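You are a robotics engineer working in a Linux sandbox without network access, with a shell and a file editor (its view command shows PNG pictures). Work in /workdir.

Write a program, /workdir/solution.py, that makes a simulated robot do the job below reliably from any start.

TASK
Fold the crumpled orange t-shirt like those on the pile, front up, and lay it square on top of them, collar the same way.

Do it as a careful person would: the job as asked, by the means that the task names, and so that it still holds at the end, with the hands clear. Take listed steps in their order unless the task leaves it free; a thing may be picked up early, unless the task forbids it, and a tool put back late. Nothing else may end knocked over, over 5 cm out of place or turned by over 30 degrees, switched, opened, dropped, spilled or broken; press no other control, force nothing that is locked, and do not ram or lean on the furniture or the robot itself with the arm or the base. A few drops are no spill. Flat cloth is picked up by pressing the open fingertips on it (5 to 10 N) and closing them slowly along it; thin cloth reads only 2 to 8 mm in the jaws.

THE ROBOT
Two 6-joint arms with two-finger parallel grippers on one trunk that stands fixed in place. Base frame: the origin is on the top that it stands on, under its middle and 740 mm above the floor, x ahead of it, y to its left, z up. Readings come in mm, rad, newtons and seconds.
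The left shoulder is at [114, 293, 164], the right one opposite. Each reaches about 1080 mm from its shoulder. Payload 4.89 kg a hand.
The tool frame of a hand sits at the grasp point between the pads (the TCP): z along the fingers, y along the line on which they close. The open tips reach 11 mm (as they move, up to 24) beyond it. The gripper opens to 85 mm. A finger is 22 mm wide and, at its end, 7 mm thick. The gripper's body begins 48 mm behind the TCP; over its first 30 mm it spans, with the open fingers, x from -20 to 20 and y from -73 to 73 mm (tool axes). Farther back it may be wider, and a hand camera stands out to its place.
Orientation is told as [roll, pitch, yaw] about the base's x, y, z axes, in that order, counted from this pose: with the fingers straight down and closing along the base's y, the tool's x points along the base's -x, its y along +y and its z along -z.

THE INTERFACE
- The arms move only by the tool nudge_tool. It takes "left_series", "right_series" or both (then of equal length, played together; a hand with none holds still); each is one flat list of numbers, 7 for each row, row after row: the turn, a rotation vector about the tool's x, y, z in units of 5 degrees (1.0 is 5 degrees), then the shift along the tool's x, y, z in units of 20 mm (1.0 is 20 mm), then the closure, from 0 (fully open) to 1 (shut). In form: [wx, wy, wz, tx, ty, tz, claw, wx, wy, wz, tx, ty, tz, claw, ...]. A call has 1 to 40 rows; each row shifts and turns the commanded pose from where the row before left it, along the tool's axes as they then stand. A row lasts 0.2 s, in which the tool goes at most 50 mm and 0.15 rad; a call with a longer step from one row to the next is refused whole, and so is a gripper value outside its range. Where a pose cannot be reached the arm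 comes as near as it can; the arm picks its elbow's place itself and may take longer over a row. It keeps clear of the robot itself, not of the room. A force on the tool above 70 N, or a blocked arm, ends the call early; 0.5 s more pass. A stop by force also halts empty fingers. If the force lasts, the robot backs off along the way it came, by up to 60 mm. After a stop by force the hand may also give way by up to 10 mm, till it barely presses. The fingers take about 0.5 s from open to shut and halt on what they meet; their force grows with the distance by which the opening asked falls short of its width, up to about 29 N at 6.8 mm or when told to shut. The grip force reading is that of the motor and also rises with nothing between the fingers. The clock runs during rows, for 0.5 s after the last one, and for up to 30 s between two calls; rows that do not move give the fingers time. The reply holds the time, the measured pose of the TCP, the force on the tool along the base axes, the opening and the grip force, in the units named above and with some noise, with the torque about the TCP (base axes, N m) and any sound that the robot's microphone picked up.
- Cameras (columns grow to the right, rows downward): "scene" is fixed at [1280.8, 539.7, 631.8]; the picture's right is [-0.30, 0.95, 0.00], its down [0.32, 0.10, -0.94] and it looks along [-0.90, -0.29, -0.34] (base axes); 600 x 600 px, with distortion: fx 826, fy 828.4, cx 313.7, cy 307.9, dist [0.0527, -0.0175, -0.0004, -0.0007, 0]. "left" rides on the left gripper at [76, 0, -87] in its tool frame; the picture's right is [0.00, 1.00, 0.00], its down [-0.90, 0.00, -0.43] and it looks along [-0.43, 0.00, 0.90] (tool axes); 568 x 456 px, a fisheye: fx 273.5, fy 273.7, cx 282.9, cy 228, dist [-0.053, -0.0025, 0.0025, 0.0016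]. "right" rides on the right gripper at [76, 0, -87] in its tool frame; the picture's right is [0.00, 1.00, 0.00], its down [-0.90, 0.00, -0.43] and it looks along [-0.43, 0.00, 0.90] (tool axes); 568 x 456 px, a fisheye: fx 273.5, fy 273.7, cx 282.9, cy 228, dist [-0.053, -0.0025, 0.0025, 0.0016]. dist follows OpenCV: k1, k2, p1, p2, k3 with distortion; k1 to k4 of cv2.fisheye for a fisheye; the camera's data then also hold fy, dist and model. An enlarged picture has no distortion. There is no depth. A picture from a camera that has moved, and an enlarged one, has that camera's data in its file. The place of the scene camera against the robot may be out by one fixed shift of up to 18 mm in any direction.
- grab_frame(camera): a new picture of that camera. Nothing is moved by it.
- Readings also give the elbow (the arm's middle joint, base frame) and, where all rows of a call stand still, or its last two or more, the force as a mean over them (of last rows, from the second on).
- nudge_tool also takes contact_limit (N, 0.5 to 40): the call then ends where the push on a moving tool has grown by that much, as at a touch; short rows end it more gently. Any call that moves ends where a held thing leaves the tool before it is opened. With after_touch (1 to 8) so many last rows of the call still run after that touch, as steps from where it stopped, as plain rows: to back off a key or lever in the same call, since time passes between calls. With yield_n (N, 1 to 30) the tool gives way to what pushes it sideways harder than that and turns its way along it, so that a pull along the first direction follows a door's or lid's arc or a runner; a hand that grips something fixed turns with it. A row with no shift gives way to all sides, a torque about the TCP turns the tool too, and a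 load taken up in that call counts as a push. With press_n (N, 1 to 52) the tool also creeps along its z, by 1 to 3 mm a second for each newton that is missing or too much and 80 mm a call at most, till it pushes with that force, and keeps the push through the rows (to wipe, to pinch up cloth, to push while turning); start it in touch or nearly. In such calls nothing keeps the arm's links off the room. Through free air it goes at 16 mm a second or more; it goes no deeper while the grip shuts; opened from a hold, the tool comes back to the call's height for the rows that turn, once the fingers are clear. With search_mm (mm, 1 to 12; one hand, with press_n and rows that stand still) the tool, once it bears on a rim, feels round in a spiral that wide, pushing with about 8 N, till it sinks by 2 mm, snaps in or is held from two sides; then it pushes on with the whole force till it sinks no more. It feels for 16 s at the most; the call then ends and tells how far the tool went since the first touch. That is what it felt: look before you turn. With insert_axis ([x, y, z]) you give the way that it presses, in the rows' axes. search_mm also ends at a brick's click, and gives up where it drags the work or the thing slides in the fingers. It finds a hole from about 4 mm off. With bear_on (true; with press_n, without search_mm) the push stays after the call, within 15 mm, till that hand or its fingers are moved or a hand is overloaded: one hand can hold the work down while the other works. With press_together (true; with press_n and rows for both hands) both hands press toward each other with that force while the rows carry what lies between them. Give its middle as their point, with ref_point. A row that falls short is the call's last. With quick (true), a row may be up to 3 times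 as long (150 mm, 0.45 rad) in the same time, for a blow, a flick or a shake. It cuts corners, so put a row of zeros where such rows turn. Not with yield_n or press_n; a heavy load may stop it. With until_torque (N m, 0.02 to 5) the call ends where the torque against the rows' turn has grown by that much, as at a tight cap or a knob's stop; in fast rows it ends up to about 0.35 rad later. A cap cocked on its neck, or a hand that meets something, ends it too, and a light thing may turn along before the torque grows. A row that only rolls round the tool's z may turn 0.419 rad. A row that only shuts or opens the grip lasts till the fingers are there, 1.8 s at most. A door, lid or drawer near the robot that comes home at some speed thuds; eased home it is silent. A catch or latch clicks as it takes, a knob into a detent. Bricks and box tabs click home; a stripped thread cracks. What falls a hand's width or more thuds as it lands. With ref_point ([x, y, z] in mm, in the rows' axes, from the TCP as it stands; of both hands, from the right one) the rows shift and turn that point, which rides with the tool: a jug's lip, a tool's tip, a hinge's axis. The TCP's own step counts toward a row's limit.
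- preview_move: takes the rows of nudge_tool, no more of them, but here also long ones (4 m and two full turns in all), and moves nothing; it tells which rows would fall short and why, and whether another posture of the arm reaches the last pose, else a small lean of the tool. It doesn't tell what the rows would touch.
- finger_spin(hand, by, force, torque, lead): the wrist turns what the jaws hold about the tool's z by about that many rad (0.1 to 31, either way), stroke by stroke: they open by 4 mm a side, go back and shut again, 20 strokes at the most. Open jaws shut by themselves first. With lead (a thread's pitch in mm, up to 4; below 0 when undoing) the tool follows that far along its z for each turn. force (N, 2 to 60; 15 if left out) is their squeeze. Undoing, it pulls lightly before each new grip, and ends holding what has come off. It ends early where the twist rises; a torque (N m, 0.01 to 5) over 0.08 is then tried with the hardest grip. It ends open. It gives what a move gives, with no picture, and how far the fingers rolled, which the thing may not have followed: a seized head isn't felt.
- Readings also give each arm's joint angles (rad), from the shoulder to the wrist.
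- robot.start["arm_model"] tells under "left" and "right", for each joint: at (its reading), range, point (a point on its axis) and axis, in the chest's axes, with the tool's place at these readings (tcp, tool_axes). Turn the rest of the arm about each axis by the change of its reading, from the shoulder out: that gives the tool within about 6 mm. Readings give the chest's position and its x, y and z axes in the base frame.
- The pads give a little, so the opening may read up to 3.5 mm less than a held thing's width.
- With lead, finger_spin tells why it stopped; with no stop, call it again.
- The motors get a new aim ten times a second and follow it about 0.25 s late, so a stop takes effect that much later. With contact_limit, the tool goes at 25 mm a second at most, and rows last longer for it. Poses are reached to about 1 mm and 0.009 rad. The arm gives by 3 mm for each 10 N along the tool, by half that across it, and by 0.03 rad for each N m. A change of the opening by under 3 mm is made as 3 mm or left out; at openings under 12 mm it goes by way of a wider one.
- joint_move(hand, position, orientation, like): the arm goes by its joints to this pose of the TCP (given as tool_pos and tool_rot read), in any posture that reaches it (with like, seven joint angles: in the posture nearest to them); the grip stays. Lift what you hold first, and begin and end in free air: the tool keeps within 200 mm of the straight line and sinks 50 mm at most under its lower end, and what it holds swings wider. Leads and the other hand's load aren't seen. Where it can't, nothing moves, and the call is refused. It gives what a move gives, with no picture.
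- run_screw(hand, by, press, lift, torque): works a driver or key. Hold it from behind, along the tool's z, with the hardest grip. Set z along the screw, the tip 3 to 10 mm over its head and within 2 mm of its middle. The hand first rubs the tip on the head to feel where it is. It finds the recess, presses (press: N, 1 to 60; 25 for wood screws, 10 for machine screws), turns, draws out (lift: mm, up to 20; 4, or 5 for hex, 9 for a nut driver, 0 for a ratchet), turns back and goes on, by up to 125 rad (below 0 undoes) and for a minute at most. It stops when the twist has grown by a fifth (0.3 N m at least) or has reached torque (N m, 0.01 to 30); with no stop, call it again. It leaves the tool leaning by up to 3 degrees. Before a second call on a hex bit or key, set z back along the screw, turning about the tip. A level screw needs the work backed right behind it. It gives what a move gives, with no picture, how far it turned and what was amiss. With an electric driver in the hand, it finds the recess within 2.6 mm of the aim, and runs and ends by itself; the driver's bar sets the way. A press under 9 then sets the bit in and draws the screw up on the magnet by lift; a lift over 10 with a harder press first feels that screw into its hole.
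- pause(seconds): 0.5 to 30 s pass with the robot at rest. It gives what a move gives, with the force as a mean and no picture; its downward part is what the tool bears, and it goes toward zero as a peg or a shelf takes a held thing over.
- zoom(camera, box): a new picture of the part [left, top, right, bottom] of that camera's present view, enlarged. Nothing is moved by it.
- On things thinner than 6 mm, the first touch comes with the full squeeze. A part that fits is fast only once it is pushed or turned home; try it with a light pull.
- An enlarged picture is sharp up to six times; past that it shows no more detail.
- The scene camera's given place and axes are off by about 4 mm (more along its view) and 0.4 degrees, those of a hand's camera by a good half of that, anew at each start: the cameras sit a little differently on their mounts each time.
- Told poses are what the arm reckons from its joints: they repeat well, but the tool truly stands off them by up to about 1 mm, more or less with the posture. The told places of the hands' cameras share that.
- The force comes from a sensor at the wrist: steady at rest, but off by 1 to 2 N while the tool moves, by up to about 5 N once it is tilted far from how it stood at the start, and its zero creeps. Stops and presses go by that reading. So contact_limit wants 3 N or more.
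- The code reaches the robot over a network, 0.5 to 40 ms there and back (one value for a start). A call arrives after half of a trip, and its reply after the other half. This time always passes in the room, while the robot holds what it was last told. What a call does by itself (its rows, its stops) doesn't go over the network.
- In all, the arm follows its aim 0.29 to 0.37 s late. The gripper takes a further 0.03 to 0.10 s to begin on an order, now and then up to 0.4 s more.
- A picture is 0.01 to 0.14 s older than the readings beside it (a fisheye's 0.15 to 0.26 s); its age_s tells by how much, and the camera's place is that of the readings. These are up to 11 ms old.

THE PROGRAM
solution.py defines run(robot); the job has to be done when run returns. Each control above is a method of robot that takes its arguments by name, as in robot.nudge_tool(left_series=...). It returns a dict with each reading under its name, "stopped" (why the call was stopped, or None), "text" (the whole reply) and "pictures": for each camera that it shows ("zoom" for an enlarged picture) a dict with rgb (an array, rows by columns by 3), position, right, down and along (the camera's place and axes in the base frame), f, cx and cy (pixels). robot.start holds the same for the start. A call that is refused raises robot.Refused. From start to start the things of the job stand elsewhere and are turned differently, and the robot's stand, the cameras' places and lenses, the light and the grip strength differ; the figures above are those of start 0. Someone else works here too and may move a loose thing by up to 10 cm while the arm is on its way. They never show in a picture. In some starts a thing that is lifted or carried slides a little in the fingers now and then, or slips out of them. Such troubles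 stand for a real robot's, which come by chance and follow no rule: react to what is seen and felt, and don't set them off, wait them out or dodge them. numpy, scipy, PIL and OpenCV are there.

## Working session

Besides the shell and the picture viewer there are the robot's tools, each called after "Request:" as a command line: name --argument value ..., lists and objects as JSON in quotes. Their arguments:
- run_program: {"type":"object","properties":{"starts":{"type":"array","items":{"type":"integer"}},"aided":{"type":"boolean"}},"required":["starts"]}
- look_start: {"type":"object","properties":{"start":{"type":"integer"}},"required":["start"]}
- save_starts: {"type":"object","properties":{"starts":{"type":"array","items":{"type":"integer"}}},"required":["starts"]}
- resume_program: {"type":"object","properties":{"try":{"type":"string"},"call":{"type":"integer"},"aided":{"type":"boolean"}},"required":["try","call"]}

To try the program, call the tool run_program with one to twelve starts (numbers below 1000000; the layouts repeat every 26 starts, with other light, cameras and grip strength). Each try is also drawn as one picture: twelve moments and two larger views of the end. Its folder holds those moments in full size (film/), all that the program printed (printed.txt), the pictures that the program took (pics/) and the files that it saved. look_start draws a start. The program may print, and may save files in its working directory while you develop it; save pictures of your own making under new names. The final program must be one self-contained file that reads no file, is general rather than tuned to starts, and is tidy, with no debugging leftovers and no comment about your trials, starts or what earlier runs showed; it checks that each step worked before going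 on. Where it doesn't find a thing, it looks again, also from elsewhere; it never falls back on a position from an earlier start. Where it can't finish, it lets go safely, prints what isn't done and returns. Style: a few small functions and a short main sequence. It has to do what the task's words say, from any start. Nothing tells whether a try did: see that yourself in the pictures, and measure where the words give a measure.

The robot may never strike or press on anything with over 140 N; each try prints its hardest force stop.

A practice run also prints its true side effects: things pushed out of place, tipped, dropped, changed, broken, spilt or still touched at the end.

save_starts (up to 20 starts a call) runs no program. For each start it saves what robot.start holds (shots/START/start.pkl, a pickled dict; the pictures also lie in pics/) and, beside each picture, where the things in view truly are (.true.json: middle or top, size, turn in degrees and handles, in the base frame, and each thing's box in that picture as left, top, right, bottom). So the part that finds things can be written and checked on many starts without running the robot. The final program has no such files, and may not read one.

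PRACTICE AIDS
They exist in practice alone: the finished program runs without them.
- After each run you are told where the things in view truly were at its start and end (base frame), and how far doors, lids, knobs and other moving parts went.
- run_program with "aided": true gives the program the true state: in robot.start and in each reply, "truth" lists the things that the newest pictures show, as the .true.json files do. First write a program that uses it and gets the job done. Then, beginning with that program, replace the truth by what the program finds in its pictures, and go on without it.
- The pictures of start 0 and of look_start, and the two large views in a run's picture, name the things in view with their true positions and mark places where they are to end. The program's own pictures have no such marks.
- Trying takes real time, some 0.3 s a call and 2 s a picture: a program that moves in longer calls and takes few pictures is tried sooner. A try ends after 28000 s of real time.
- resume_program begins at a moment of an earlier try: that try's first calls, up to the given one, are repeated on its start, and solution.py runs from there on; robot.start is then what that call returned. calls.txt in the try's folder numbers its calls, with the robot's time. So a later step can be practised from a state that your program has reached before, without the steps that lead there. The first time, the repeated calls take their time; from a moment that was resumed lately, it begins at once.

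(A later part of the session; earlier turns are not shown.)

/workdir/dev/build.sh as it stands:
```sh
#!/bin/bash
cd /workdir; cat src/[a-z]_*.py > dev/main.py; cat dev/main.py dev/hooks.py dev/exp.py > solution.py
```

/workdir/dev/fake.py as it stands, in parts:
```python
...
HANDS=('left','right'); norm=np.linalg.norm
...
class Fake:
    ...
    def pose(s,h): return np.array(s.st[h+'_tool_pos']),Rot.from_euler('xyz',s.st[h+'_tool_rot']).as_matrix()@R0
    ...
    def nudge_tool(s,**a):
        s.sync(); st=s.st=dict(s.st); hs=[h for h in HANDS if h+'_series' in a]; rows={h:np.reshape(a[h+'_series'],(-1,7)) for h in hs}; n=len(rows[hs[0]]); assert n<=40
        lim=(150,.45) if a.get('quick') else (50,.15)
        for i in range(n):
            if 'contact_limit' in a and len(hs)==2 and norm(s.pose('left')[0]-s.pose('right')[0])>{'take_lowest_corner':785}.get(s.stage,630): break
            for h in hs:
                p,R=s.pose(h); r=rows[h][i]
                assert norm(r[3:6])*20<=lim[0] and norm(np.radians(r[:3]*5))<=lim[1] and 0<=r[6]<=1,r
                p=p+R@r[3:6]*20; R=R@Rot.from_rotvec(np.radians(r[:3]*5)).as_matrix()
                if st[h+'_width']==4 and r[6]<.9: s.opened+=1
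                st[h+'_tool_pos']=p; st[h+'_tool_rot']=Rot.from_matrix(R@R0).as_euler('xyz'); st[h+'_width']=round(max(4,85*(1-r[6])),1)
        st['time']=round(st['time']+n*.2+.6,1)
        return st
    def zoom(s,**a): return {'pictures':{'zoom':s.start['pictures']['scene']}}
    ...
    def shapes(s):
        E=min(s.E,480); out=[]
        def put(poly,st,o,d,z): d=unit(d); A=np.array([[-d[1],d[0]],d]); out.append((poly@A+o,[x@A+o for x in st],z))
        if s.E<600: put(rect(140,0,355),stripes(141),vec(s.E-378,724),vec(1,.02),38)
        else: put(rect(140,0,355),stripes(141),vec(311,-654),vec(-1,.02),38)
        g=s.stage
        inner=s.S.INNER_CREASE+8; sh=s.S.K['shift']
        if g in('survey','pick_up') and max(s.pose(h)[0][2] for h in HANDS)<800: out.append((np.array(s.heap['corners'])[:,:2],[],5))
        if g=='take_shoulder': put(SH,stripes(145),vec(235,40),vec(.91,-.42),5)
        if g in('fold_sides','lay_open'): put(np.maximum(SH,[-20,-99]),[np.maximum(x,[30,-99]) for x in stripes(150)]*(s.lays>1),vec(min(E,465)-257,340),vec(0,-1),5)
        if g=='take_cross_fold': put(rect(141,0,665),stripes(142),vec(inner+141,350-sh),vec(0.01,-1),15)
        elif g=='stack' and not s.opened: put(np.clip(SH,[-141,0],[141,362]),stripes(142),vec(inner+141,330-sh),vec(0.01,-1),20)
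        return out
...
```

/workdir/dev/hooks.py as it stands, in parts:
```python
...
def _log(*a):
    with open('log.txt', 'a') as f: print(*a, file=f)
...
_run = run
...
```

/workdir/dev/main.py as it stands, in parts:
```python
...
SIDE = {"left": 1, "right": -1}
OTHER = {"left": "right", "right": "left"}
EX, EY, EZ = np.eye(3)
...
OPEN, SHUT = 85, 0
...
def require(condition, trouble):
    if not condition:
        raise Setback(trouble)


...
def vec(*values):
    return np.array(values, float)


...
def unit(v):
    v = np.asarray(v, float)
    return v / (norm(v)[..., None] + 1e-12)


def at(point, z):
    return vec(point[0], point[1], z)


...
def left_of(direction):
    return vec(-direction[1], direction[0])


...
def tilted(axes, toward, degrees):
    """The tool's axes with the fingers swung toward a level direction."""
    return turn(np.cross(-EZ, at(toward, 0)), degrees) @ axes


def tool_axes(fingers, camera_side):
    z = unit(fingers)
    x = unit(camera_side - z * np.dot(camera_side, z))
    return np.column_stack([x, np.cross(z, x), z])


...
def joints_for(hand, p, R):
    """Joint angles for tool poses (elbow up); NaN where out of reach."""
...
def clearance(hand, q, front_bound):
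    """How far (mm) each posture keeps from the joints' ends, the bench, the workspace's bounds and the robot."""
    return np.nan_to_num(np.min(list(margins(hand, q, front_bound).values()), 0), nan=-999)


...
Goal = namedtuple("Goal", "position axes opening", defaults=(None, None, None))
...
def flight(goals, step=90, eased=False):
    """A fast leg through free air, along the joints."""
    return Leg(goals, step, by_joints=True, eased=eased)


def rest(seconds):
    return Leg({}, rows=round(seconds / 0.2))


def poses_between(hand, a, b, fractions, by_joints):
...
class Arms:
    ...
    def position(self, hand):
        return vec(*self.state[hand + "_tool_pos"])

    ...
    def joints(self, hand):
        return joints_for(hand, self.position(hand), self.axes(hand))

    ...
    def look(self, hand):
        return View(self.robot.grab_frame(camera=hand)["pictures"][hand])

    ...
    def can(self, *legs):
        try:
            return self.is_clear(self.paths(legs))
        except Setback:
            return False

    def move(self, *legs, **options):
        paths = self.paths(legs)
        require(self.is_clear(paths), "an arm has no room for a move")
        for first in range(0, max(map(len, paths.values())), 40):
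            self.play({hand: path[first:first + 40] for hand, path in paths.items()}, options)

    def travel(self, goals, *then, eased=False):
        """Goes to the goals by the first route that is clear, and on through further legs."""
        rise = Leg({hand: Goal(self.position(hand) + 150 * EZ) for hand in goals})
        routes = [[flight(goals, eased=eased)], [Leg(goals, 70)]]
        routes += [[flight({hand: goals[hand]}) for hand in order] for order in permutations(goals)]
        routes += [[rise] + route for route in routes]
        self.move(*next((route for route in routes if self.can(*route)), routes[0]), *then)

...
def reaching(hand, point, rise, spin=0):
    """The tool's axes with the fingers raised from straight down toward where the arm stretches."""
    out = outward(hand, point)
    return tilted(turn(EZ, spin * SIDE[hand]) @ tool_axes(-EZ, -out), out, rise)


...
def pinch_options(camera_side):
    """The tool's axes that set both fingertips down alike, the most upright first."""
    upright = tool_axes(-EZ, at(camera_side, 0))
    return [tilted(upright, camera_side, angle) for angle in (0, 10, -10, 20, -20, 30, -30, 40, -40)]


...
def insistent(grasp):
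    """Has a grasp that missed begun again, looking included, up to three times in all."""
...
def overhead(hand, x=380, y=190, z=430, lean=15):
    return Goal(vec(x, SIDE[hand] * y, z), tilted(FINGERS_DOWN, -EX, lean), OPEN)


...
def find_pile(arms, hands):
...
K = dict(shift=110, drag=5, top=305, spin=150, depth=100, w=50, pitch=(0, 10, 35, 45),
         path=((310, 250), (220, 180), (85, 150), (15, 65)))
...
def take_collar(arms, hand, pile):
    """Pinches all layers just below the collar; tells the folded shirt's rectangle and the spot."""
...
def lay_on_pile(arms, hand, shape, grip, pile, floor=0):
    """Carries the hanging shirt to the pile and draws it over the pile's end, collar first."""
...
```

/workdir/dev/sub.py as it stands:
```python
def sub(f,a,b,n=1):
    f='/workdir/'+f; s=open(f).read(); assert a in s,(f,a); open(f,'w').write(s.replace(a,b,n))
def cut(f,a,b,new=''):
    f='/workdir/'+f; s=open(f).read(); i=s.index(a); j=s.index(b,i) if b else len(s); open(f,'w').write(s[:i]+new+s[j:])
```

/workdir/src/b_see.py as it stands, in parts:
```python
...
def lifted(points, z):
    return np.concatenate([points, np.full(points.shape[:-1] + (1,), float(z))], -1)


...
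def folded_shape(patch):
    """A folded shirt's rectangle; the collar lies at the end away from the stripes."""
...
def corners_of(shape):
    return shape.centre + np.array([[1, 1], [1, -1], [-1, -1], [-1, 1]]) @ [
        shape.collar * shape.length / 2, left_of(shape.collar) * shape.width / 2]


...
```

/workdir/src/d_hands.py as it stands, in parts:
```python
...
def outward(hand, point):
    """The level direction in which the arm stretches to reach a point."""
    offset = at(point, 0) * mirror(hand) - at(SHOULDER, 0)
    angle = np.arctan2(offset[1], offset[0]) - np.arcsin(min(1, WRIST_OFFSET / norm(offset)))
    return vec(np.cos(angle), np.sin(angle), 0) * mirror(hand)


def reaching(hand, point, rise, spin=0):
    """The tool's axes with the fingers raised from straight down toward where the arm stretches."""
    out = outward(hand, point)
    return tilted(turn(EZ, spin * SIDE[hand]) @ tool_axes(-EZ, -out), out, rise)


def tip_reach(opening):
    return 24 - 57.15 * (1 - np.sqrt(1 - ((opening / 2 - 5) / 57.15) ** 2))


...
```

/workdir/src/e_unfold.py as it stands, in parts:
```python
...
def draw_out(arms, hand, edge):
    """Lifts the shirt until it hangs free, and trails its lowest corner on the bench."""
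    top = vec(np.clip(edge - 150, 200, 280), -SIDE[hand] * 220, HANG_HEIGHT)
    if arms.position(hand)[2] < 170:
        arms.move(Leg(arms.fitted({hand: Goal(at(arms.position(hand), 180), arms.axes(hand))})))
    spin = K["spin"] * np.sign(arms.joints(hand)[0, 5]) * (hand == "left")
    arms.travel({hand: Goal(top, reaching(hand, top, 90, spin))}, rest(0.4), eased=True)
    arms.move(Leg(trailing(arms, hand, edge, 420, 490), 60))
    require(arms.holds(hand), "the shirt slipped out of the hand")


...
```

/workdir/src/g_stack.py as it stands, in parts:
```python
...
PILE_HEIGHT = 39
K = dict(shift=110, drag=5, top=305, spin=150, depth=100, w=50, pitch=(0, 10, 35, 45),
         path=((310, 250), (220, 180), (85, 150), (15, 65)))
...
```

```bash
cd /workdir && cat /tmp/s5.py; cat dev/sur.py; cat /tmp/s5.log
```

```text
import sys,time,itertools; sys.path.insert(0,'/workdir/dev')
from sur import *
from multiprocessing import Pool
np.set_printoptions(suppress=True,precision=0,linewidth=200)
Z=lambda d:turn([0,0,1],d); P=lambda d:turn([0,-1,0],d); ez=np.array([0,0,1.])
def carry(th,u,v,c,mu,gather):
    g=np.array([u,v,0.]); ln=u+181
    a=np.array([280,20,8])+Z(90).apply(g); b=np.array([263,724,47])+Z(180).apply(g); la,lb=np.array([0,1,0]),np.array([-1,0,0])
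    pts=th[:12].reshape(4,3); hang=pts[0,2]
    keys=[(0,a,Z(90)),(.4,a+2*ez,Z(90)),(1.0,a+ln*(.6*ez-.15*la),Z(90)*P(th[12])),(1.7,a+ln*(1.3*ez-.4*la),Z(90)*P(hang)),(3.7,b+ln*1.15*ez-pts[0][0]*lb,Z(180)*P(hang))]
    for t,(x,z,p) in zip([4.4,5.2,6,6.6],pts): keys.append((t,b+z*ez-x*lb,Z(180)*P(p)))
    keys+=[(7.1,b+8*ez,Z(180)*P(pts[-1,2]*.7)),(7.5,b+2*ez,Z(180))]
    return Case(f'{u} c{c} m{mu} g{gather}',(280,20),90,(u,v),keys,'v',c=c,mu=(.35,mu),gather=gather)
ENS=[(75,0,36,.7,1),(75,0,38,.7,.4),(60,0,42,.9,.7),(75,20,42,.8,.7),(60,0,45,.6,.4),(75,0,42,1.1,1),(75,20,50,1,.4),(90,0,36,.8,.7)]
def job(th):
    cs=[carry(th,*e) for e in ENS]; X=simulate(cs,7.8,dt=6.5e-4)[-1]
    return [errors(X[...,i],c)[0] for i,c in enumerate(cs)]
if __name__=='__main__':
    m=np.array([310,250,10, 220,180,20, 85,150,40, 15,65,45, 10.]); sd=np.array([50,30,30, 50,40,30, 35,30,25, 15,20,25, 25.])
    rng=np.random.default_rng(0); pool=Pool(2)
    for it in range(7):
        T=m+sd*rng.normal(size=(24,len(m))); T[0]=m; T[:,[2,5,8,11]]=np.clip(T[:,[2,5,8,11]],-40,75); E=np.nan_to_num(np.array(pool.map(job,T)),nan=300); s=np.log(E+15).mean(1); o=np.argsort(s)[:6]
        print(it,m,E[0],'\n  best',T[o[0]],E[o[0]],flush=True); m=.25*m+.75*T[o].mean(0); sd=.65*sd+.35*T[o].std(0)
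    print(m,sd)
"""single-sheet surrogate of the packet; batch of variants"""
import numpy as np, cv2
from scipy.spatial.transform import Rotation as Rot, Slerp
NU,NV,L,W=19,15,362.,283.
G=9810.
def turn(ax,d): return Rot.from_rotvec(np.array(ax,float)*np.radians(d))
def rest_shape():
    u,v=np.meshgrid(np.linspace(-L/2,L/2,NU),np.linspace(-W/2,W/2,NV),indexing='ij')
    cut=np.interp(abs(v),[0,40,77,100,141],[19,15,0,18,33])
    return np.stack([u-cut*np.clip(u/(L/2),0,1),v,0*u])     # u toward collar
X0=rest_shape()
class Case:
    def __init__(s,name,centre,bearing,grip,keys,ridge='v',c=50,mu=(0.35,0.7),edge=465,pile=(263,724),gather=1,z0=0,more=()):
        s.__dict__.update(locals())
def box(P,c,h,r):
    q=abs(P-c)-h+r; o=np.maximum(q,0); n=np.sqrt((o*o).sum(0))+1e-6
    inside=n<1e-4; o[2]+=inside; 
    return n-r+np.minimum(q.max(0),0), o*np.sign(P-c)/np.where(inside,1,n)
def simulate(cases,T,snaps=(),dt=5e-4):
    B=len(cases); f=np.float32
    X=np.stack([(turn([0,0,1],c.bearing).as_matrix()@X0.reshape(3,-1)).reshape(X0.shape)+np.array([*c.centre,c.z0+8])[:,None,None] for c in cases],-1).astype(f)
    V=X*0; h=20.1
    mass=np.interp(X0[0],[-181,85,110,181],[1,1,.55,.5])[...,None].astype(f)
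    kb=(np.array([G*c.c**3/h**4 for c in cases])*mass).astype(f)
    ku=kb.copy(); kv=kb.copy(); ku[:,[0,-1]]*=3; kv[0]*=4
    S=[((slice(1,None),slice(None)),(slice(None,-1),slice(None)),4e5),((slice(None),slice(1,None)),(slice(None),slice(None,-1)),4e5),
       ((slice(1,None),slice(1,None)),(slice(None,-1),slice(None,-1)),.6e5),((slice(1,None),slice(None,-1)),(slice(None,-1),slice(1,None)),.6e5)]
    A=(slice(None),); S=[(A+a,A+b,(k*np.minimum(mass[a],mass[b])).astype(f),np.linalg.norm(X0[A+a]-X0[A+b],axis=0)[...,None].astype(f)) for a,b,k in S]
    N=int(T/dt); ts=np.arange(N)*dt; grips=[]
    for b,c in enumerate(cases):
      for grip,ridge,keys in [(c.grip,c.ridge,c.keys),*c.more]:
        i,j=np.unravel_index(np.hypot(X0[0]-grip[0],X0[1]-grip[1]).argmin(),(NU,NV))
        idx=[(i+d,j) if ridge=='v' else (i,j+d) for d in(-1,0,1)]
        idx+=[(a,b_+e) if ridge=='v' else (a+e,b_) for a,b_ in idx[1:2] for e in(-1,1)]
        idx=np.array([(a,b_) for a,b_ in idx if 0<=a<NU and 0<=b_<NV])
        kt=[k[0] for k in keys]; tt=np.clip(ts,kt[0],kt[-1])
        R=Slerp(kt,Rot.concatenate([k[2] for k in keys]))(tt).as_matrix()
        from scipy.ndimage import gaussian_filter1d
        p=np.stack([gaussian_filter1d(np.interp(tt,kt,[k[1][a] for k in keys]),.07/dt) for a in range(3)],1)
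        flat=X0[:,idx[:,0],idx[:,1]].T-[*grip,0]; mid=X0[:,i,j]-[*grip,0]; a=0 if ridge=='v' else 1
        pin=flat.copy(); off=flat[:,a]-mid[a]; on=abs(off)<8; pin[:,a]=mid[a]+off*(1-.75*c.gather); pin[on,2]=16*c.gather
        g=np.clip((ts-kt[0])/.3,0,1)[:,None,None]; loc=flat*(1-g)+pin*g
        grips.append((b,idx,p[:,None]+np.einsum('tij,tkj->tki',R,loc),(ts>=kt[0])&(ts<=kt[-1])))
    GI=np.concatenate([np.ravel_multi_index((g[1][:,0],g[1][:,1],np.full(len(g[1]),g[0])),(NU,NV,B)) for g in grips])
    GP=np.concatenate([g[2] for g in grips],1).astype(f); GA=np.concatenate([np.repeat(g[3][:,None],len(g[1]),1) for g in grips],1)
    col=lambda rows: np.array(rows,f).T[:,None,None,:]
    boxes=[(col([[c.edge-1000,0,-500] for c in cases]),col([[1008,2000,508]]*B),10,np.array([c.mu[0] for c in cases],f)),
           (col([[*c.pile,-100] for c in cases]),col([[186,149,147]]*B),20,np.array([c.mu[1] for c in cases],f))]
    out=[]; snaps=[int(t/dt) for t in snaps]
    for n in range(N):
        F=np.zeros_like(X); Y=X+V*f(1.5e-4)
        for a,b,k,l0 in S:
            d=Y[a]-Y[b]; d*=k*(1-l0/np.sqrt((d*d).sum(0))); F[a]-=d; F[b]+=d
        Y=X+V*f(3e-4)
        d=(Y[:,2:]-2*Y[:,1:-1]+Y[:,:-2])*ku[1:-1]; F[:,2:]-=d; F[:,:-2]-=d; F[:,1:-1]+=2*d
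        d=(Y[:,:,2:]-2*Y[:,:,1:-1]+Y[:,:,:-2])*kv[:,1:-1]; F[:,:,2:]-=d; F[:,:,:-2]-=d; F[:,:,1:-1]+=2*d
        d=(Y[:,1:,1:]-Y[:,1:,:-1]-Y[:,:-1,1:]+Y[:,:-1,:-1])*2*kb[1:,1:]; F[:,1:,1:]-=d; F[:,:-1,:-1]-=d; F[:,1:,:-1]+=d; F[:,:-1,1:]+=d
        V+=F/mass*f(dt); V[2]-=f(G*dt); V*=f(1-2.5*dt); P=X+V*f(dt)
        for c,hh,r,mu in boxes:
            d,nn=box(P,c,hh,r); pen=np.maximum(-d,0); P+=nn*pen
            t=P-X; t-=nn*(t*nn).sum(0); P-=t*np.minimum(1,mu*pen/(np.sqrt((t*t).sum(0))+1e-9))
        rx,ry=P[0]-60,P[1]-420; rr=np.sqrt(rx*rx+ry*ry); pen=np.maximum(75-rr,0)/rr; P[0]+=rx*pen; P[1]+=ry*pen
        P.reshape(3,-1)[:,GI[GA[n]]]=GP[n][GA[n]].T
        V=(P-X)/f(dt); X=P
        if n in snaps: out.append(X.copy())
    return out+[X]
def draw(X,c,az,el,S=300,centre=None,span=620):
    im=np.zeros((S,S,3),np.uint8)+90; az,el=np.radians([az,el])
    w=np.array([np.cos(az)*np.cos(el),np.sin(az)*np.cos(el),np.sin(el)]); r=np.array([-np.sin(az),np.cos(az),0]); u=np.cross(w,r)
    o=np.array([*c.pile,60]) if centre is None else centre
    px=lambda P:(np.stack([(P-o)@r,-(P-o)@u],-1)*S/span+S/2)
    poly=lambda P,col:cv2.fillPoly(im,[(px(np.array(P,float))*8).astype(np.int32)],col,cv2.LINE_8,3)
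    poly([(-200,-500,0),(c.edge,-500,0),(c.edge,1000,0),(-200,1000,0)],(190,190,190))
    poly([(60+75*np.cos(a),420+75*np.sin(a),0) for a in np.arange(0,6.3,.3)],(50,50,50))
    for z in range(0,48,4): poly([(c.pile[0]+a*180,c.pile[1]+b*141,z) for a,b in[(1,1),(1,-1),(-1,-1),(-1,1)]],(150+z*2,120,60))
    P=X.transpose(1,2,0); Q=np.stack([P[:-1,:-1],P[1:,:-1],P[1:,1:],P[:-1,1:]],2); nrm=np.cross(Q[:,:,2]-Q[:,:,0],Q[:,:,3]-Q[:,:,1]); nrm/=np.linalg.norm(nrm,axis=-1,keepdims=True)
    for k in np.argsort((Q.mean(2)@w).ravel()):
        i,j=divmod(k,NV-1); n=nrm[i,j]; col=np.array((240,240,240) if i in(3,6) else (60,130,255)) if n@w>0 else np.array((60,200,60))
        poly(Q[i,j],tuple(map(int,col*(.35+.65*abs(n@[.45,-.5,.74])))))
    return im
def errors(X,c):
    T=-X0[:2]+np.array(c.pile)[:,None,None]; d=np.linalg.norm(X[:2]-T,axis=0)
    return d.max(), X[2].max()-47
def sheet(cases,states,views,S=230):
    rows=[]
    for b,c in enumerate(cases):
        r=[draw(X[...,b],c,*views,S,centre=X[...,b].mean((1,2))) for X in states[:-1]]+[draw(states[-1][...,b],c,0,89,S,span=500)]
        cv2.putText(r[0],c.name,(2,12),0,.42,(0,255,255)); cv2.putText(r[-1],'err %.0f h %.0f'%errors(states[-1][...,b],c),(2,12),0,.42,(0,0,0)); rows.append(np.hstack(r))
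    return rows
def save(rows,cols=1):
    while len(rows)%cols: rows.append(rows[0]*0)
    cv2.imwrite('/workdir/view/s.png',np.vstack([np.hstack(rows[i:i+cols]) for i in range(0,len(rows),cols)]))
0 [310. 250.  10. 220. 180.  20.  85. 150.  40.  15.  65.  45.  10.] [102.  18.   4. 119.   2.   6.  30.  69.] 
  best [286. 291.  14. 336. 149.  37.  78. 167.  40.   7.  48.  75.   8.] [ 92. 130.  11.  31.   6.  11.  23.  16.]
```

```bash
cd /workdir && cat > dev/exp.py <<'EOF'
STAGES = 'survey pick_up spread_diagonal lay_yoke take_shoulder lay_open fold_sides take_cross_fold fold_half take_collar lay_on_pile inspect first_hold'.split()
TRACED = 'loose_tip stretch side_line fold_line folded_shape bench_edge find_neck'.split()
FILM = ('take_shoulder', 'spread_diagonal', 'lay_on_pile')
def _zoom(arms, cam, v, pts):
    P = v.project(np.array(pts, float)); lo, hi = P.min(0), P.max(0); c, r = (lo + hi) / 2, (hi - lo).max() / 2
    size = np.array(v.rgb.shape[1::-1]) - 1; r = min(r, size.min() / 2); c = np.clip(c, r, size - r)
    try: arms.robot.zoom(camera=cam, box=[int(x) for x in [*(c - r), *(c + r)]])
    except Exception as e: _log('zoom', e)
class _Scene:
    def __init__(s, d): s.d = d; s.rgb = d['rgb']
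    def project(s, P):
        d = s.d; l = (P - np.array(d['position'])) @ np.array([d['right'], d['down'], d['along']]).T
        return l[:, :2] / l[:, 2:] * d['f'] + [d['cx'], d['cy']]
def film(arms, hand, pile):
    other = OTHER[hand]; s = SIDE[hand]
    if arms.position(other)[1] * s < 100:
        for p, rise, spin in [((520, 330, 250), 70, 180), ((480, 280, 280), 65, 180), ((520, 330, 250), 35, 0), ((450, 200, 300), 35, 0), ((400, 150, 300), 35, 0)]:
            p = vec(*p) * [1, s, 1]; d = unit(pile.centre - 40 * pile.collar - p[:2])
            axes = tilted(tool_axes(-EZ, at(d if spin else -d, 0)), d, rise)
            if arms.can(flight({other: Goal(p, axes, OPEN)})): arms.move(flight({other: Goal(p, axes, OPEN)})); break
    box = np.vstack([lifted(corners_of(pile), 30), arms.position(hand) + 30 * EZ])
    _zoom(arms, other, arms.look(other), box); _zoom(arms, 'scene', _Scene(arms.robot.start['pictures']['scene']), box)
def inspect(arms, hand, pile):
    for dx, dy in [(0, 0)]:
        arms.travel({hand: overhead(hand, x=max(pile.centre[0] + 190, 380) + dx, y=abs(pile.centre[1]) + dy, z=400, lean=25)}, rest(0.4))
        _zoom(arms, hand, arms.look(hand), lifted(pile.centre + 1.15 * (corners_of(pile) - pile.centre), 50))
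    box = lifted(pile.centre + 1.1 * (corners_of(pile) - pile.centre), 50)
    _zoom(arms, OTHER[hand], arms.look(OTHER[hand]), box); _zoom(arms, 'scene', _Scene(arms.robot.start['pictures']['scene']), box)
HIGH = ((310, 250), (220, 180), (85, 150), (15, 65)); LOW = ((320, 250), (260, 150), (120, 100), (30, 50))
LAYS = [dict(depth=100, w=50, pitch=(0, 10, 35, 45), path=HIGH), dict(depth=100, w=45, pitch=(40, 45, 60, 65), path=HIGH),
        dict(depth=112, w=70, pitch=(0, 20, 40, 45), path=HIGH), dict(depth=95, w=45, pitch=(65, 65, 65, 60), path=LOW)]
def stack(arms, pile):
    hand = "left" if pile.centre[1] > 0 else "right"
    pile = find_pile(arms, [hand]); K['late'] = 0
    shape, grip = take_collar(arms, hand, pile)
    lay_on_pile(arms, hand, shape, grip, pile); inspect(arms, hand, pile)
    for i in (1, 2):
        if arms.state['time'] > 215: break
        K.update(LAYS[(K['n'] + i) % 4]); _log('lay', (K['n'] + i) % 4)
        shape = pile._replace(length=shape.length); grip = shape.centre + (shape.length / 2 - K["depth"]) * shape.collar
        insistent(pinch)(arms, {hand: grip}, {hand: pinch_options(left_of(shape.collar))}, K["w"], 41)
        lay_on_pile(arms, hand, shape, grip, pile, 39); inspect(arms, hand, pile)
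def checked_shape(patch, length, width):
    shape = folded_shape(patch); _log('  fill', patch.area / shape.length / shape.width)
    require(abs(shape.length - length) < 0.15 * length and abs(shape.width - width) < 60, 'a fold did not come out square')
    return shape
def experiment(robot, k):
    n = {27:0, 8:0, 17:0, 1:1, 1006:1, 7:1, 9:2, 1013:2, 12:2, 1014:3, 19:3, 11:3}.get(k, k % 4)
    K.update(LAYS[n], n=n, spin=150 * (k in (27, 8, 1, 9, 1014, 19))); _log('variant', n, K)
    _run(robot)
EOF
python - <<'EOF'
import sys; sys.path.insert(0,'/workdir/dev')
from sub import *
f='/workdir/dev/fake.py'
sub(f,"{'take_lowest_corner':785}","{'spread_diagonal':785}")
sub(f,"elif g=='stack' and not s.opened:","elif g=='take_collar':")
sub(f,"        if g=='take_shoulder':","""        if g=='spread_diagonal':
            h=[h for h in HANDS if s.st[h+'_width']==4][0]; q=s.pose(h)[0]; t=np.sign(q[1])
            out.append((np.array([(q[0],-t*60),(q[0]+70,t*200),(q[0]+70,t*400),(q[0]-70,t*400),(q[0]-70,t*200)]),[],5))
        if g=='take_shoulder':""")
EOF
cat dev/sub.py; bash dev/build.sh; time python dev/fake.py 27 8 1 9 12 1014 19 11 4
```

```text
def sub(f,a,b,n=1):
    f='/workdir/'+f; s=open(f).read(); assert a in s,(f,a); open(f,'w').write(s.replace(a,b,n))
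def cut(f,a,b,new=''):
    f='/workdir/'+f; s=open(f).read(); i=s.index(a); j=s.index(b,i) if b else len(s); open(f,'w').write(s[:i]+new+s[j:])
Starting again: an arm has no room for a move
Starting again: an arm has no room for a move
27 465 spread_diagonal END 23.4   !! an arm has no room for a move ('left', 'joint', -32, '3/13', array([283.1, -23.1, 753.1]), array([ 0.3, -0.3,  1.5,  2. ,  0.1,  1.3])) ('between', np.float64(231.82775369151074))   !! an arm has no room for a move ('left', 'joint', -32, '3/13', array([283.1, -23.1, 753.1]), array([ 0.3, -0.3,  1.5,  2. ,  0.1,  1.3])) ('between', np.float64(231.82775369151096))
Starting again: an arm has no room for a move
Starting again: an arm has no room for a move
8 410 spread_diagonal END 23.2   !! an arm has no room for a move ('left', 'joint', -32, '3/13', array([263.1, -23.1, 753.1]), array([ 0.3, -0.4,  1.5,  1.9,  0.1,  1.3])) ('between', np.float64(222.06262868515915))   !! an arm has no room for a move ('left', 'joint', -32, '3/13', array([263.1, -23.1, 753.1]), array([ 0.3, -0.4,  1.5,  1.9,  0.1,  1.3])) ('between', np.float64(222.06262868515898))
Starting again: an arm has no room for a move
Starting again: an arm has no room for a move
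1 465 spread_diagonal END 23.4   !! an arm has no room for a move ('left', 'joint', -32, '3/13', array([283.1, -23.1, 753.1]), array([ 0.3, -0.3,  1.5,  2. ,  0.1,  1.3])) ('between', np.float64(231.8277536915104))   !! an arm has no room for a move ('left', 'joint', -32, '3/13', array([283.1, -23.1, 753.1]), array([ 0.3, -0.3,  1.5,  2. ,  0.1,  1.3])) ('between', np.float64(231.8277536915108))
Starting again: an arm has no room for a move
Starting again: an arm has no room for a move
9 465 spread_diagonal END 23.4   !! an arm has no room for a move ('left', 'joint', -32, '3/13', array([283.1, -23.1, 753.1]), array([ 0.3, -0.3,  1.5,  2. ,  0.1,  1.3])) ('between', np.float64(231.82775369151085))   !! an arm has no room for a move ('left', 'joint', -32, '3/13', array([283.1, -23.1, 753.1]), array([ 0.3, -0.3,  1.5,  2. ,  0.1,  1.3])) ('between', np.float64(231.8277536915108))
Starting again: the shirt is not in sight
Starting again: the shirt is not in sight
12 410 spread_diagonal END 40.0
Starting again: an arm has no room for a move
Starting again: an arm has no room for a move
1014 410 spread_diagonal END 23.8   !! an arm has no room for a move ('left', 'joint', -32, '3/13', array([263.1, -23.1, 753.1]), array([ 0.3, -0.4,  1.5,  1.9,  0.1,  1.3])) ('between', np.float64(222.06262868515898))   !! an arm has no room for a move ('left', 'joint', -32, '3/13', array([263.1, -23.1, 753.1]), array([ 0.3, -0.4,  1.5,  1.9,  0.1,  1.3])) ('between', np.float64(222.06262868515898))
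Starting again: an arm has no room for a move
Starting again: an arm has no room for a move
19 365 spread_diagonal END 23.4   !! an arm has no room for a move ('left', 'joint', -29, '3/13', array([219.1, -23.1, 753.1]), array([ 0.3, -0.4,  1.6,  1.8,  0.2,  1.2])) ('between', np.float64(203.87454896758754))   !! an arm has no room for a move ('left', 'joint', -29, '3/13', array([219.1, -23.1, 753.1]), array([ 0.3, -0.4,  1.6,  1.8,  0.2,  1.2])) ('between', np.float64(203.87454896758732))
Starting again: the shirt is not in sight
Starting again: the shirt is not in sight
11 685 spread_diagonal END 39.6
Starting again: the shirt is not in sight
Starting again: the shirt is not in sight
4 315 spread_diagonal END 40.2Traceback (most recent call last):
  File "<stdin>", line 4, in <module>
  File "/workdir/dev/sub.py", line 2, in sub
    f='/workdir/'+f; s=open(f).read(); assert a in s,(f,a); open(f,'w').write(s.replace(a,b,n))
                       ~~~~^^^
FileNotFoundError: [Errno 2] No such file or directory: '/workdir//workdir/dev/fake.py'
/workdir/solution.py:494: UserWarning: Gimbal lock detected. Setting third angle to zero since it is not possible to uniquely determine all angles.
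  self.state = self.robot.nudge_tool(**{name: rows.ravel().tolist() for name, rows in series.items()}, **options)

real	0m27.493s
user	0m13.121s
sys	0m0.892s
```

```bash
cd /workdir && python - <<'EOF'
import sys; sys.path.insert(0,'/workdir/dev')
from sub import *
f='dev/fake.py'
sub(f,"{'take_lowest_corner':785}","{'spread_diagonal':785}")
sub(f,"elif g=='stack' and not s.opened:","elif g=='take_collar':")
sub(f,"        if g=='take_shoulder':","""        if g=='spread_diagonal':
            h=[h for h in HANDS if s.st[h+'_width']==4][0]; q=s.pose(h)[0]; t=np.sign(q[1])
            out.append((np.array([(q[0],-t*60),(q[0]+70,t*200),(q[0]+70,t*400),(q[0]-70,t*400),(q[0]-70,t*200)]),[],5))
        if g=='take_shoulder':""")
EOF
grep -n "def draw_out" -A14 -r old/ | head -80; ls old; ls runs 2>/dev/null | tail -3; ls
```

```text
src017
017_start7
017_start8
017_start9
dev
old
pics
runs
shots
solution.py
src
start0
view
```

```bash
cd /workdir && sed -n 30,110p old/src017/e_unfold.py; cat > /tmp/k1.py <<'EOF'
import sys; sys.path.insert(0,'/workdir/dev')
from main import *
np.set_printoptions(suppress=True,precision=1,linewidth=200)
hand='left'
for spin in (0,150,-150,90,-90):
  top=vec(280,-220,870); a=Goal(top,reaching(hand,top,90,spin))
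  for cs in (EY,-EY):
    b=Goal(vec(290,420,490),tilted(tool_axes(-EZ,cs),-EX,20))
    P,R=poses_between(hand,a,b,np.linspace(0,1,7),True); q=joints_for(hand,P,R)
    print(spin,cs,clearance(hand,q,900).min(),q[0],q[-1]); 
print(P)
EOF
python /tmp/k1.py
```

```text
def pick_up(arms, edge, end):
    """Pinches a loose tip of the shirt, and tells which hand has it."""
    hand, point, options = loose_tip(arms, find_shirt(arms), edge, end)
    stand_aside(arms, OTHER[hand])
    pinch(arms, {hand: point}, {hand: options}, 70)
    return hand


def watch_pose(hand, axis, bearing):
    """The free hand's pose that has its camera level and aimed at a vertical line."""
    direction = at(heading(-SIDE[hand] * bearing), 0)
    axes = tool_axes(direction - 0.45 * EZ, -EZ)
    return Goal(at(axis, TIP_HEIGHT) - 350 * direction - axes @ CAMERA_MOUNT, axes, OPEN)


def hang(arms, hand, edge):
    """Lifts the shirt until it hangs free and still."""
    point = vec(np.clip(edge - 90, 260, 300), SIDE[hand] * 120, HANG_HEIGHT)
    if arms.position(hand)[2] < 170:
        arms.move(Leg(arms.fitted({hand: Goal(at(arms.position(hand), 180), arms.axes(hand))})))
    goal = Goal(point, reaching(hand, point, 95, 150 * np.sign(arms.joints(hand)[0, 5])))
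    arms.travel({hand: goal}, flight({OTHER[hand]: watch_pose(OTHER[hand], point, 126)}), rest(1.6), eased=True)
    require(arms.holds(hand), "the shirt slipped out of the hand")


@insistent
def take_lowest_corner(arms, hand):
    top, views = arms.position(OTHER[hand]), []
    for bearing in (126, 98):
        arms.travel({hand: watch_pose(hand, top, bearing)}, rest(0.2))
        views.append(arms.look(hand))
    point = lowest_corner(views, top)
    options = [turn(EZ, swing * SIDE[hand]) @ reaching(hand, point, rise)
               for rise in (100, 85, 70, 55) for swing in (0, 15, -15, 30, -30, 45, -45, 60, -60)]
    axes = max(options, key=lambda a: min(arms.room(hand, [point, point - 110 * a[:, 2] - 45 * EZ], a), 15))
    ready = {hand: Goal(point - 110 * axes[:, 2] - 45 * EZ, axes, OPEN)}
    arms.travel(ready, rest(0.4))
    point = lowest_corner(views + [arms.look(hand)], top)
    arms.move(Leg({hand: Goal(point - 30 * axes[:, 2] - 45 * EZ)}, 40), Leg({hand: Goal(point)}, 30))
    arms.move(Leg({hand: Goal(point + 3 * EZ, None, SHUT)}), Leg({hand: Goal(point + 9 * EZ)}, rows=2))
    if not arms.holds(hand):
        arms.move(Leg(ready))
        raise Miss("the fingers did not catch the hanging corner")


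def keep_one_hold(arms, keeper="right"):
    """Leaves the shirt to one hand, if any holds it, and tells which."""
    holders = [hand for hand in (keeper, OTHER[keeper]) if arms.holds(hand)]
    if not holders:
        return None
    release(arms, [OTHER[holders[0]]])
    stand_aside(arms, OTHER[holders[0]])
    return holders[0]


def spread_diagonal(arms, edge, holder):
    """Takes the lowest corner, hand after hand, until the shirt is held by two opposite ones."""
    for _ in range(4):
        hang(arms, holder, edge)
        take_lowest_corner(arms, OTHER[holder])
        span = arms.span()
        arms.travel(held_out(arms, 300, 620, span - 100, 10, 15), Leg(held_out(arms, 300, 620, span + 10, 10, 15)))
        if stretch(arms, 110) > DIAGONAL:
            return
        holder = keep_one_hold(arms, OTHER[holder])
    raise Setback("the shirt does not come untangled")


def lay_yoke(arms, edge):
    """Lays the shoulders down and lets go of the sleeve; the right hand keeps the hem's corner up."""
    span = arms.span() - 4
    slope = dict(span=span, toe=15, slant=-0.45 * span, y=50)
    arms.move(Leg(held_out(arms, 160, 300, lean=40, **slope)), rest(0.4), Leg(held_out(arms, min(edge - 40, 400), 50, **slope), 35))
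    release(arms, ["left"])


@insistent
def take_shoulder(arms):
    """The left hand takes the shoulder on the side whose hem the right hand holds."""
    shirt = find_shirt(arms, 5, ["left"], x=340, y=130, z=400)
    neck, bearing, misfit = find_neck(shirt, range(134, 178, 2), np.arange(0, 180, 4))
0 [0. 1. 0.] 74.65975329136029 [ 1.   0.2  0.9  2.6  1.6 -0. ] [-0.4 -0.4  1.4  0.7  1.7 -2. ]
0 [-0. -1. -0.] 78.2645830207218 [ 1.   0.2  0.9  2.6  1.6 -0. ] [-0.4 -0.4  1.4  0.7  1.7  1.2]
150 [0. 1. 0.] 73.60311320188538 [1.  0.2 0.9 2.6 1.6 2.6] [-0.4 -0.4  1.4  0.7  1.7 -2. ]
150 [-0. -1. -0.] 78.2645830207218 [1.  0.2 0.9 2.6 1.6 2.6] [-0.4 -0.4  1.4  0.7  1.7  1.2]
-150 [0. 1. 0.] 78.2645830207218 [ 1.   0.2  0.9  2.6  1.6 -2.6] [-0.4 -0.4  1.4  0.7  1.7 -2. ]
-150 [-0. -1. -0.] 75.59229466191871 [ 1.   0.2  0.9  2.6  1.6 -2.6] [-0.4 -0.4  1.4  0.7  1.7  1.2]
90 [0. 1. 0.] 71.95001064491484 [1.  0.2 0.9 2.6 1.6 1.6] [-0.4 -0.4  1.4  0.7  1.7 -2. ]
90 [-0. -1. -0.] 78.2645830207218 [1.  0.2 0.9 2.6 1.6 1.6] [-0.4 -0.4  1.4  0.7  1.7  1.2]
-90 [0. 1. 0.] 78.2645830207218 [ 1.   0.2  0.9  2.6  1.6 -1.6] [-0.4 -0.4  1.4  0.7  1.7 -2. ]
-90 [-0. -1. -0.] 78.2645830207218 [ 1.   0.2  0.9  2.6  1.6 -1.6] [-0.4 -0.4  1.4  0.7  1.7  1.2]
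[[ 280.  -220.   870. ]
 [ 419.9 -128.1  795.8]
 [ 506.6    5.7  716. ]
 [ 527.9  154.3  638.8]
 [ 486.5  287.5  571.7]
 [ 398.5  380.6  520.7]
 [ 290.   420.   490. ]]
```

```bash
cd /workdir && python - <<'EOF'
import sys; sys.path.insert(0,'/workdir/dev')
from sub import *
f='src/e_unfold.py'
sub(f,"""    spin = K["spin"] * np.sign(arms.joints(hand)[0, 5]) * (hand == "left")
    arms.travel({hand: Goal(top, reaching(hand, top, 90, spin))}, rest(0.4), eased=True)
""","""    arms.travel({hand: Goal(top, tilted(tool_axes(-EZ, SIDE[hand] * EY), outward(hand, top), 90))}, rest(0.4), eased=True)
""")
cut('src/d_hands.py','def reaching','def tip_reach')
sub('dev/exp.py',", spin=150 * (k in (27, 8, 1, 9, 1014, 19))","")
sub('src/g_stack.py',"spin=150, ","")
EOF
bash dev/build.sh; time python dev/fake.py 27 8 1 9 12 1014 19 11 4; cat /tmp/s5.log
```

```text
Starting again: the shirt's front does not show
27 465 lay_open END 165.6
Starting again: the shirt's front does not show
8 410 lay_open END 163.6
Starting again: the shirt's front does not show
1 465 lay_open END 165.6
Starting again: the shirt's front does not show
9 465 lay_open END 165.4
Starting again: the shirt's front does not show
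12 410 lay_open END 164.2
Starting again: the shirt's front does not show
1014 410 lay_open END 164.4
Starting again: the shirt's front does not show
19 365 lay_open END 162.8
Starting again: the shirt's front does not show
11 685 lay_open END 165.2
Starting again: the shirt's front does not show
4 315 lay_open END 161.0
0 [310. 250.  10. 220. 180.  20.  85. 150.  40.  15.  65.  45.  10.] [102.  18.   4. 119.   2.   6.  30.  69.] 
  best [286. 291.  14. 336. 149.  37.  78. 167.  40.   7.  48.  75.   8.] [ 92. 130.  11.  31.   6.  11.  23.  16.]
1 [313. 250.   4. 238. 143.  20.  88. 150.  36.  18.  68.  44.  13.] [ 70.   1.   4. 117.   3.   5.  95.  70.] 
  best [298. 239. -40. 195. 135.  58.  93. 188.  27.  14. -12.  55.  25.] [116.   5.   4.  92.   5.   4.  28.   4.]
2 [326. 236.  -9. 232. 125.  30.  93. 161.  35.  14.  58.  47.  13.] [107. 112.   5.  96.   3.   8.  28.   4.] 
  best [338. 258. -36. 207.  85.  -3.  96. 143.  48.  14.  68.  42.   1.] [ 16.   6. 149.  37.   4.  10.  29.  22.]
real	1m8.747s
user	0m44.931s
sys	0m2.056s
```

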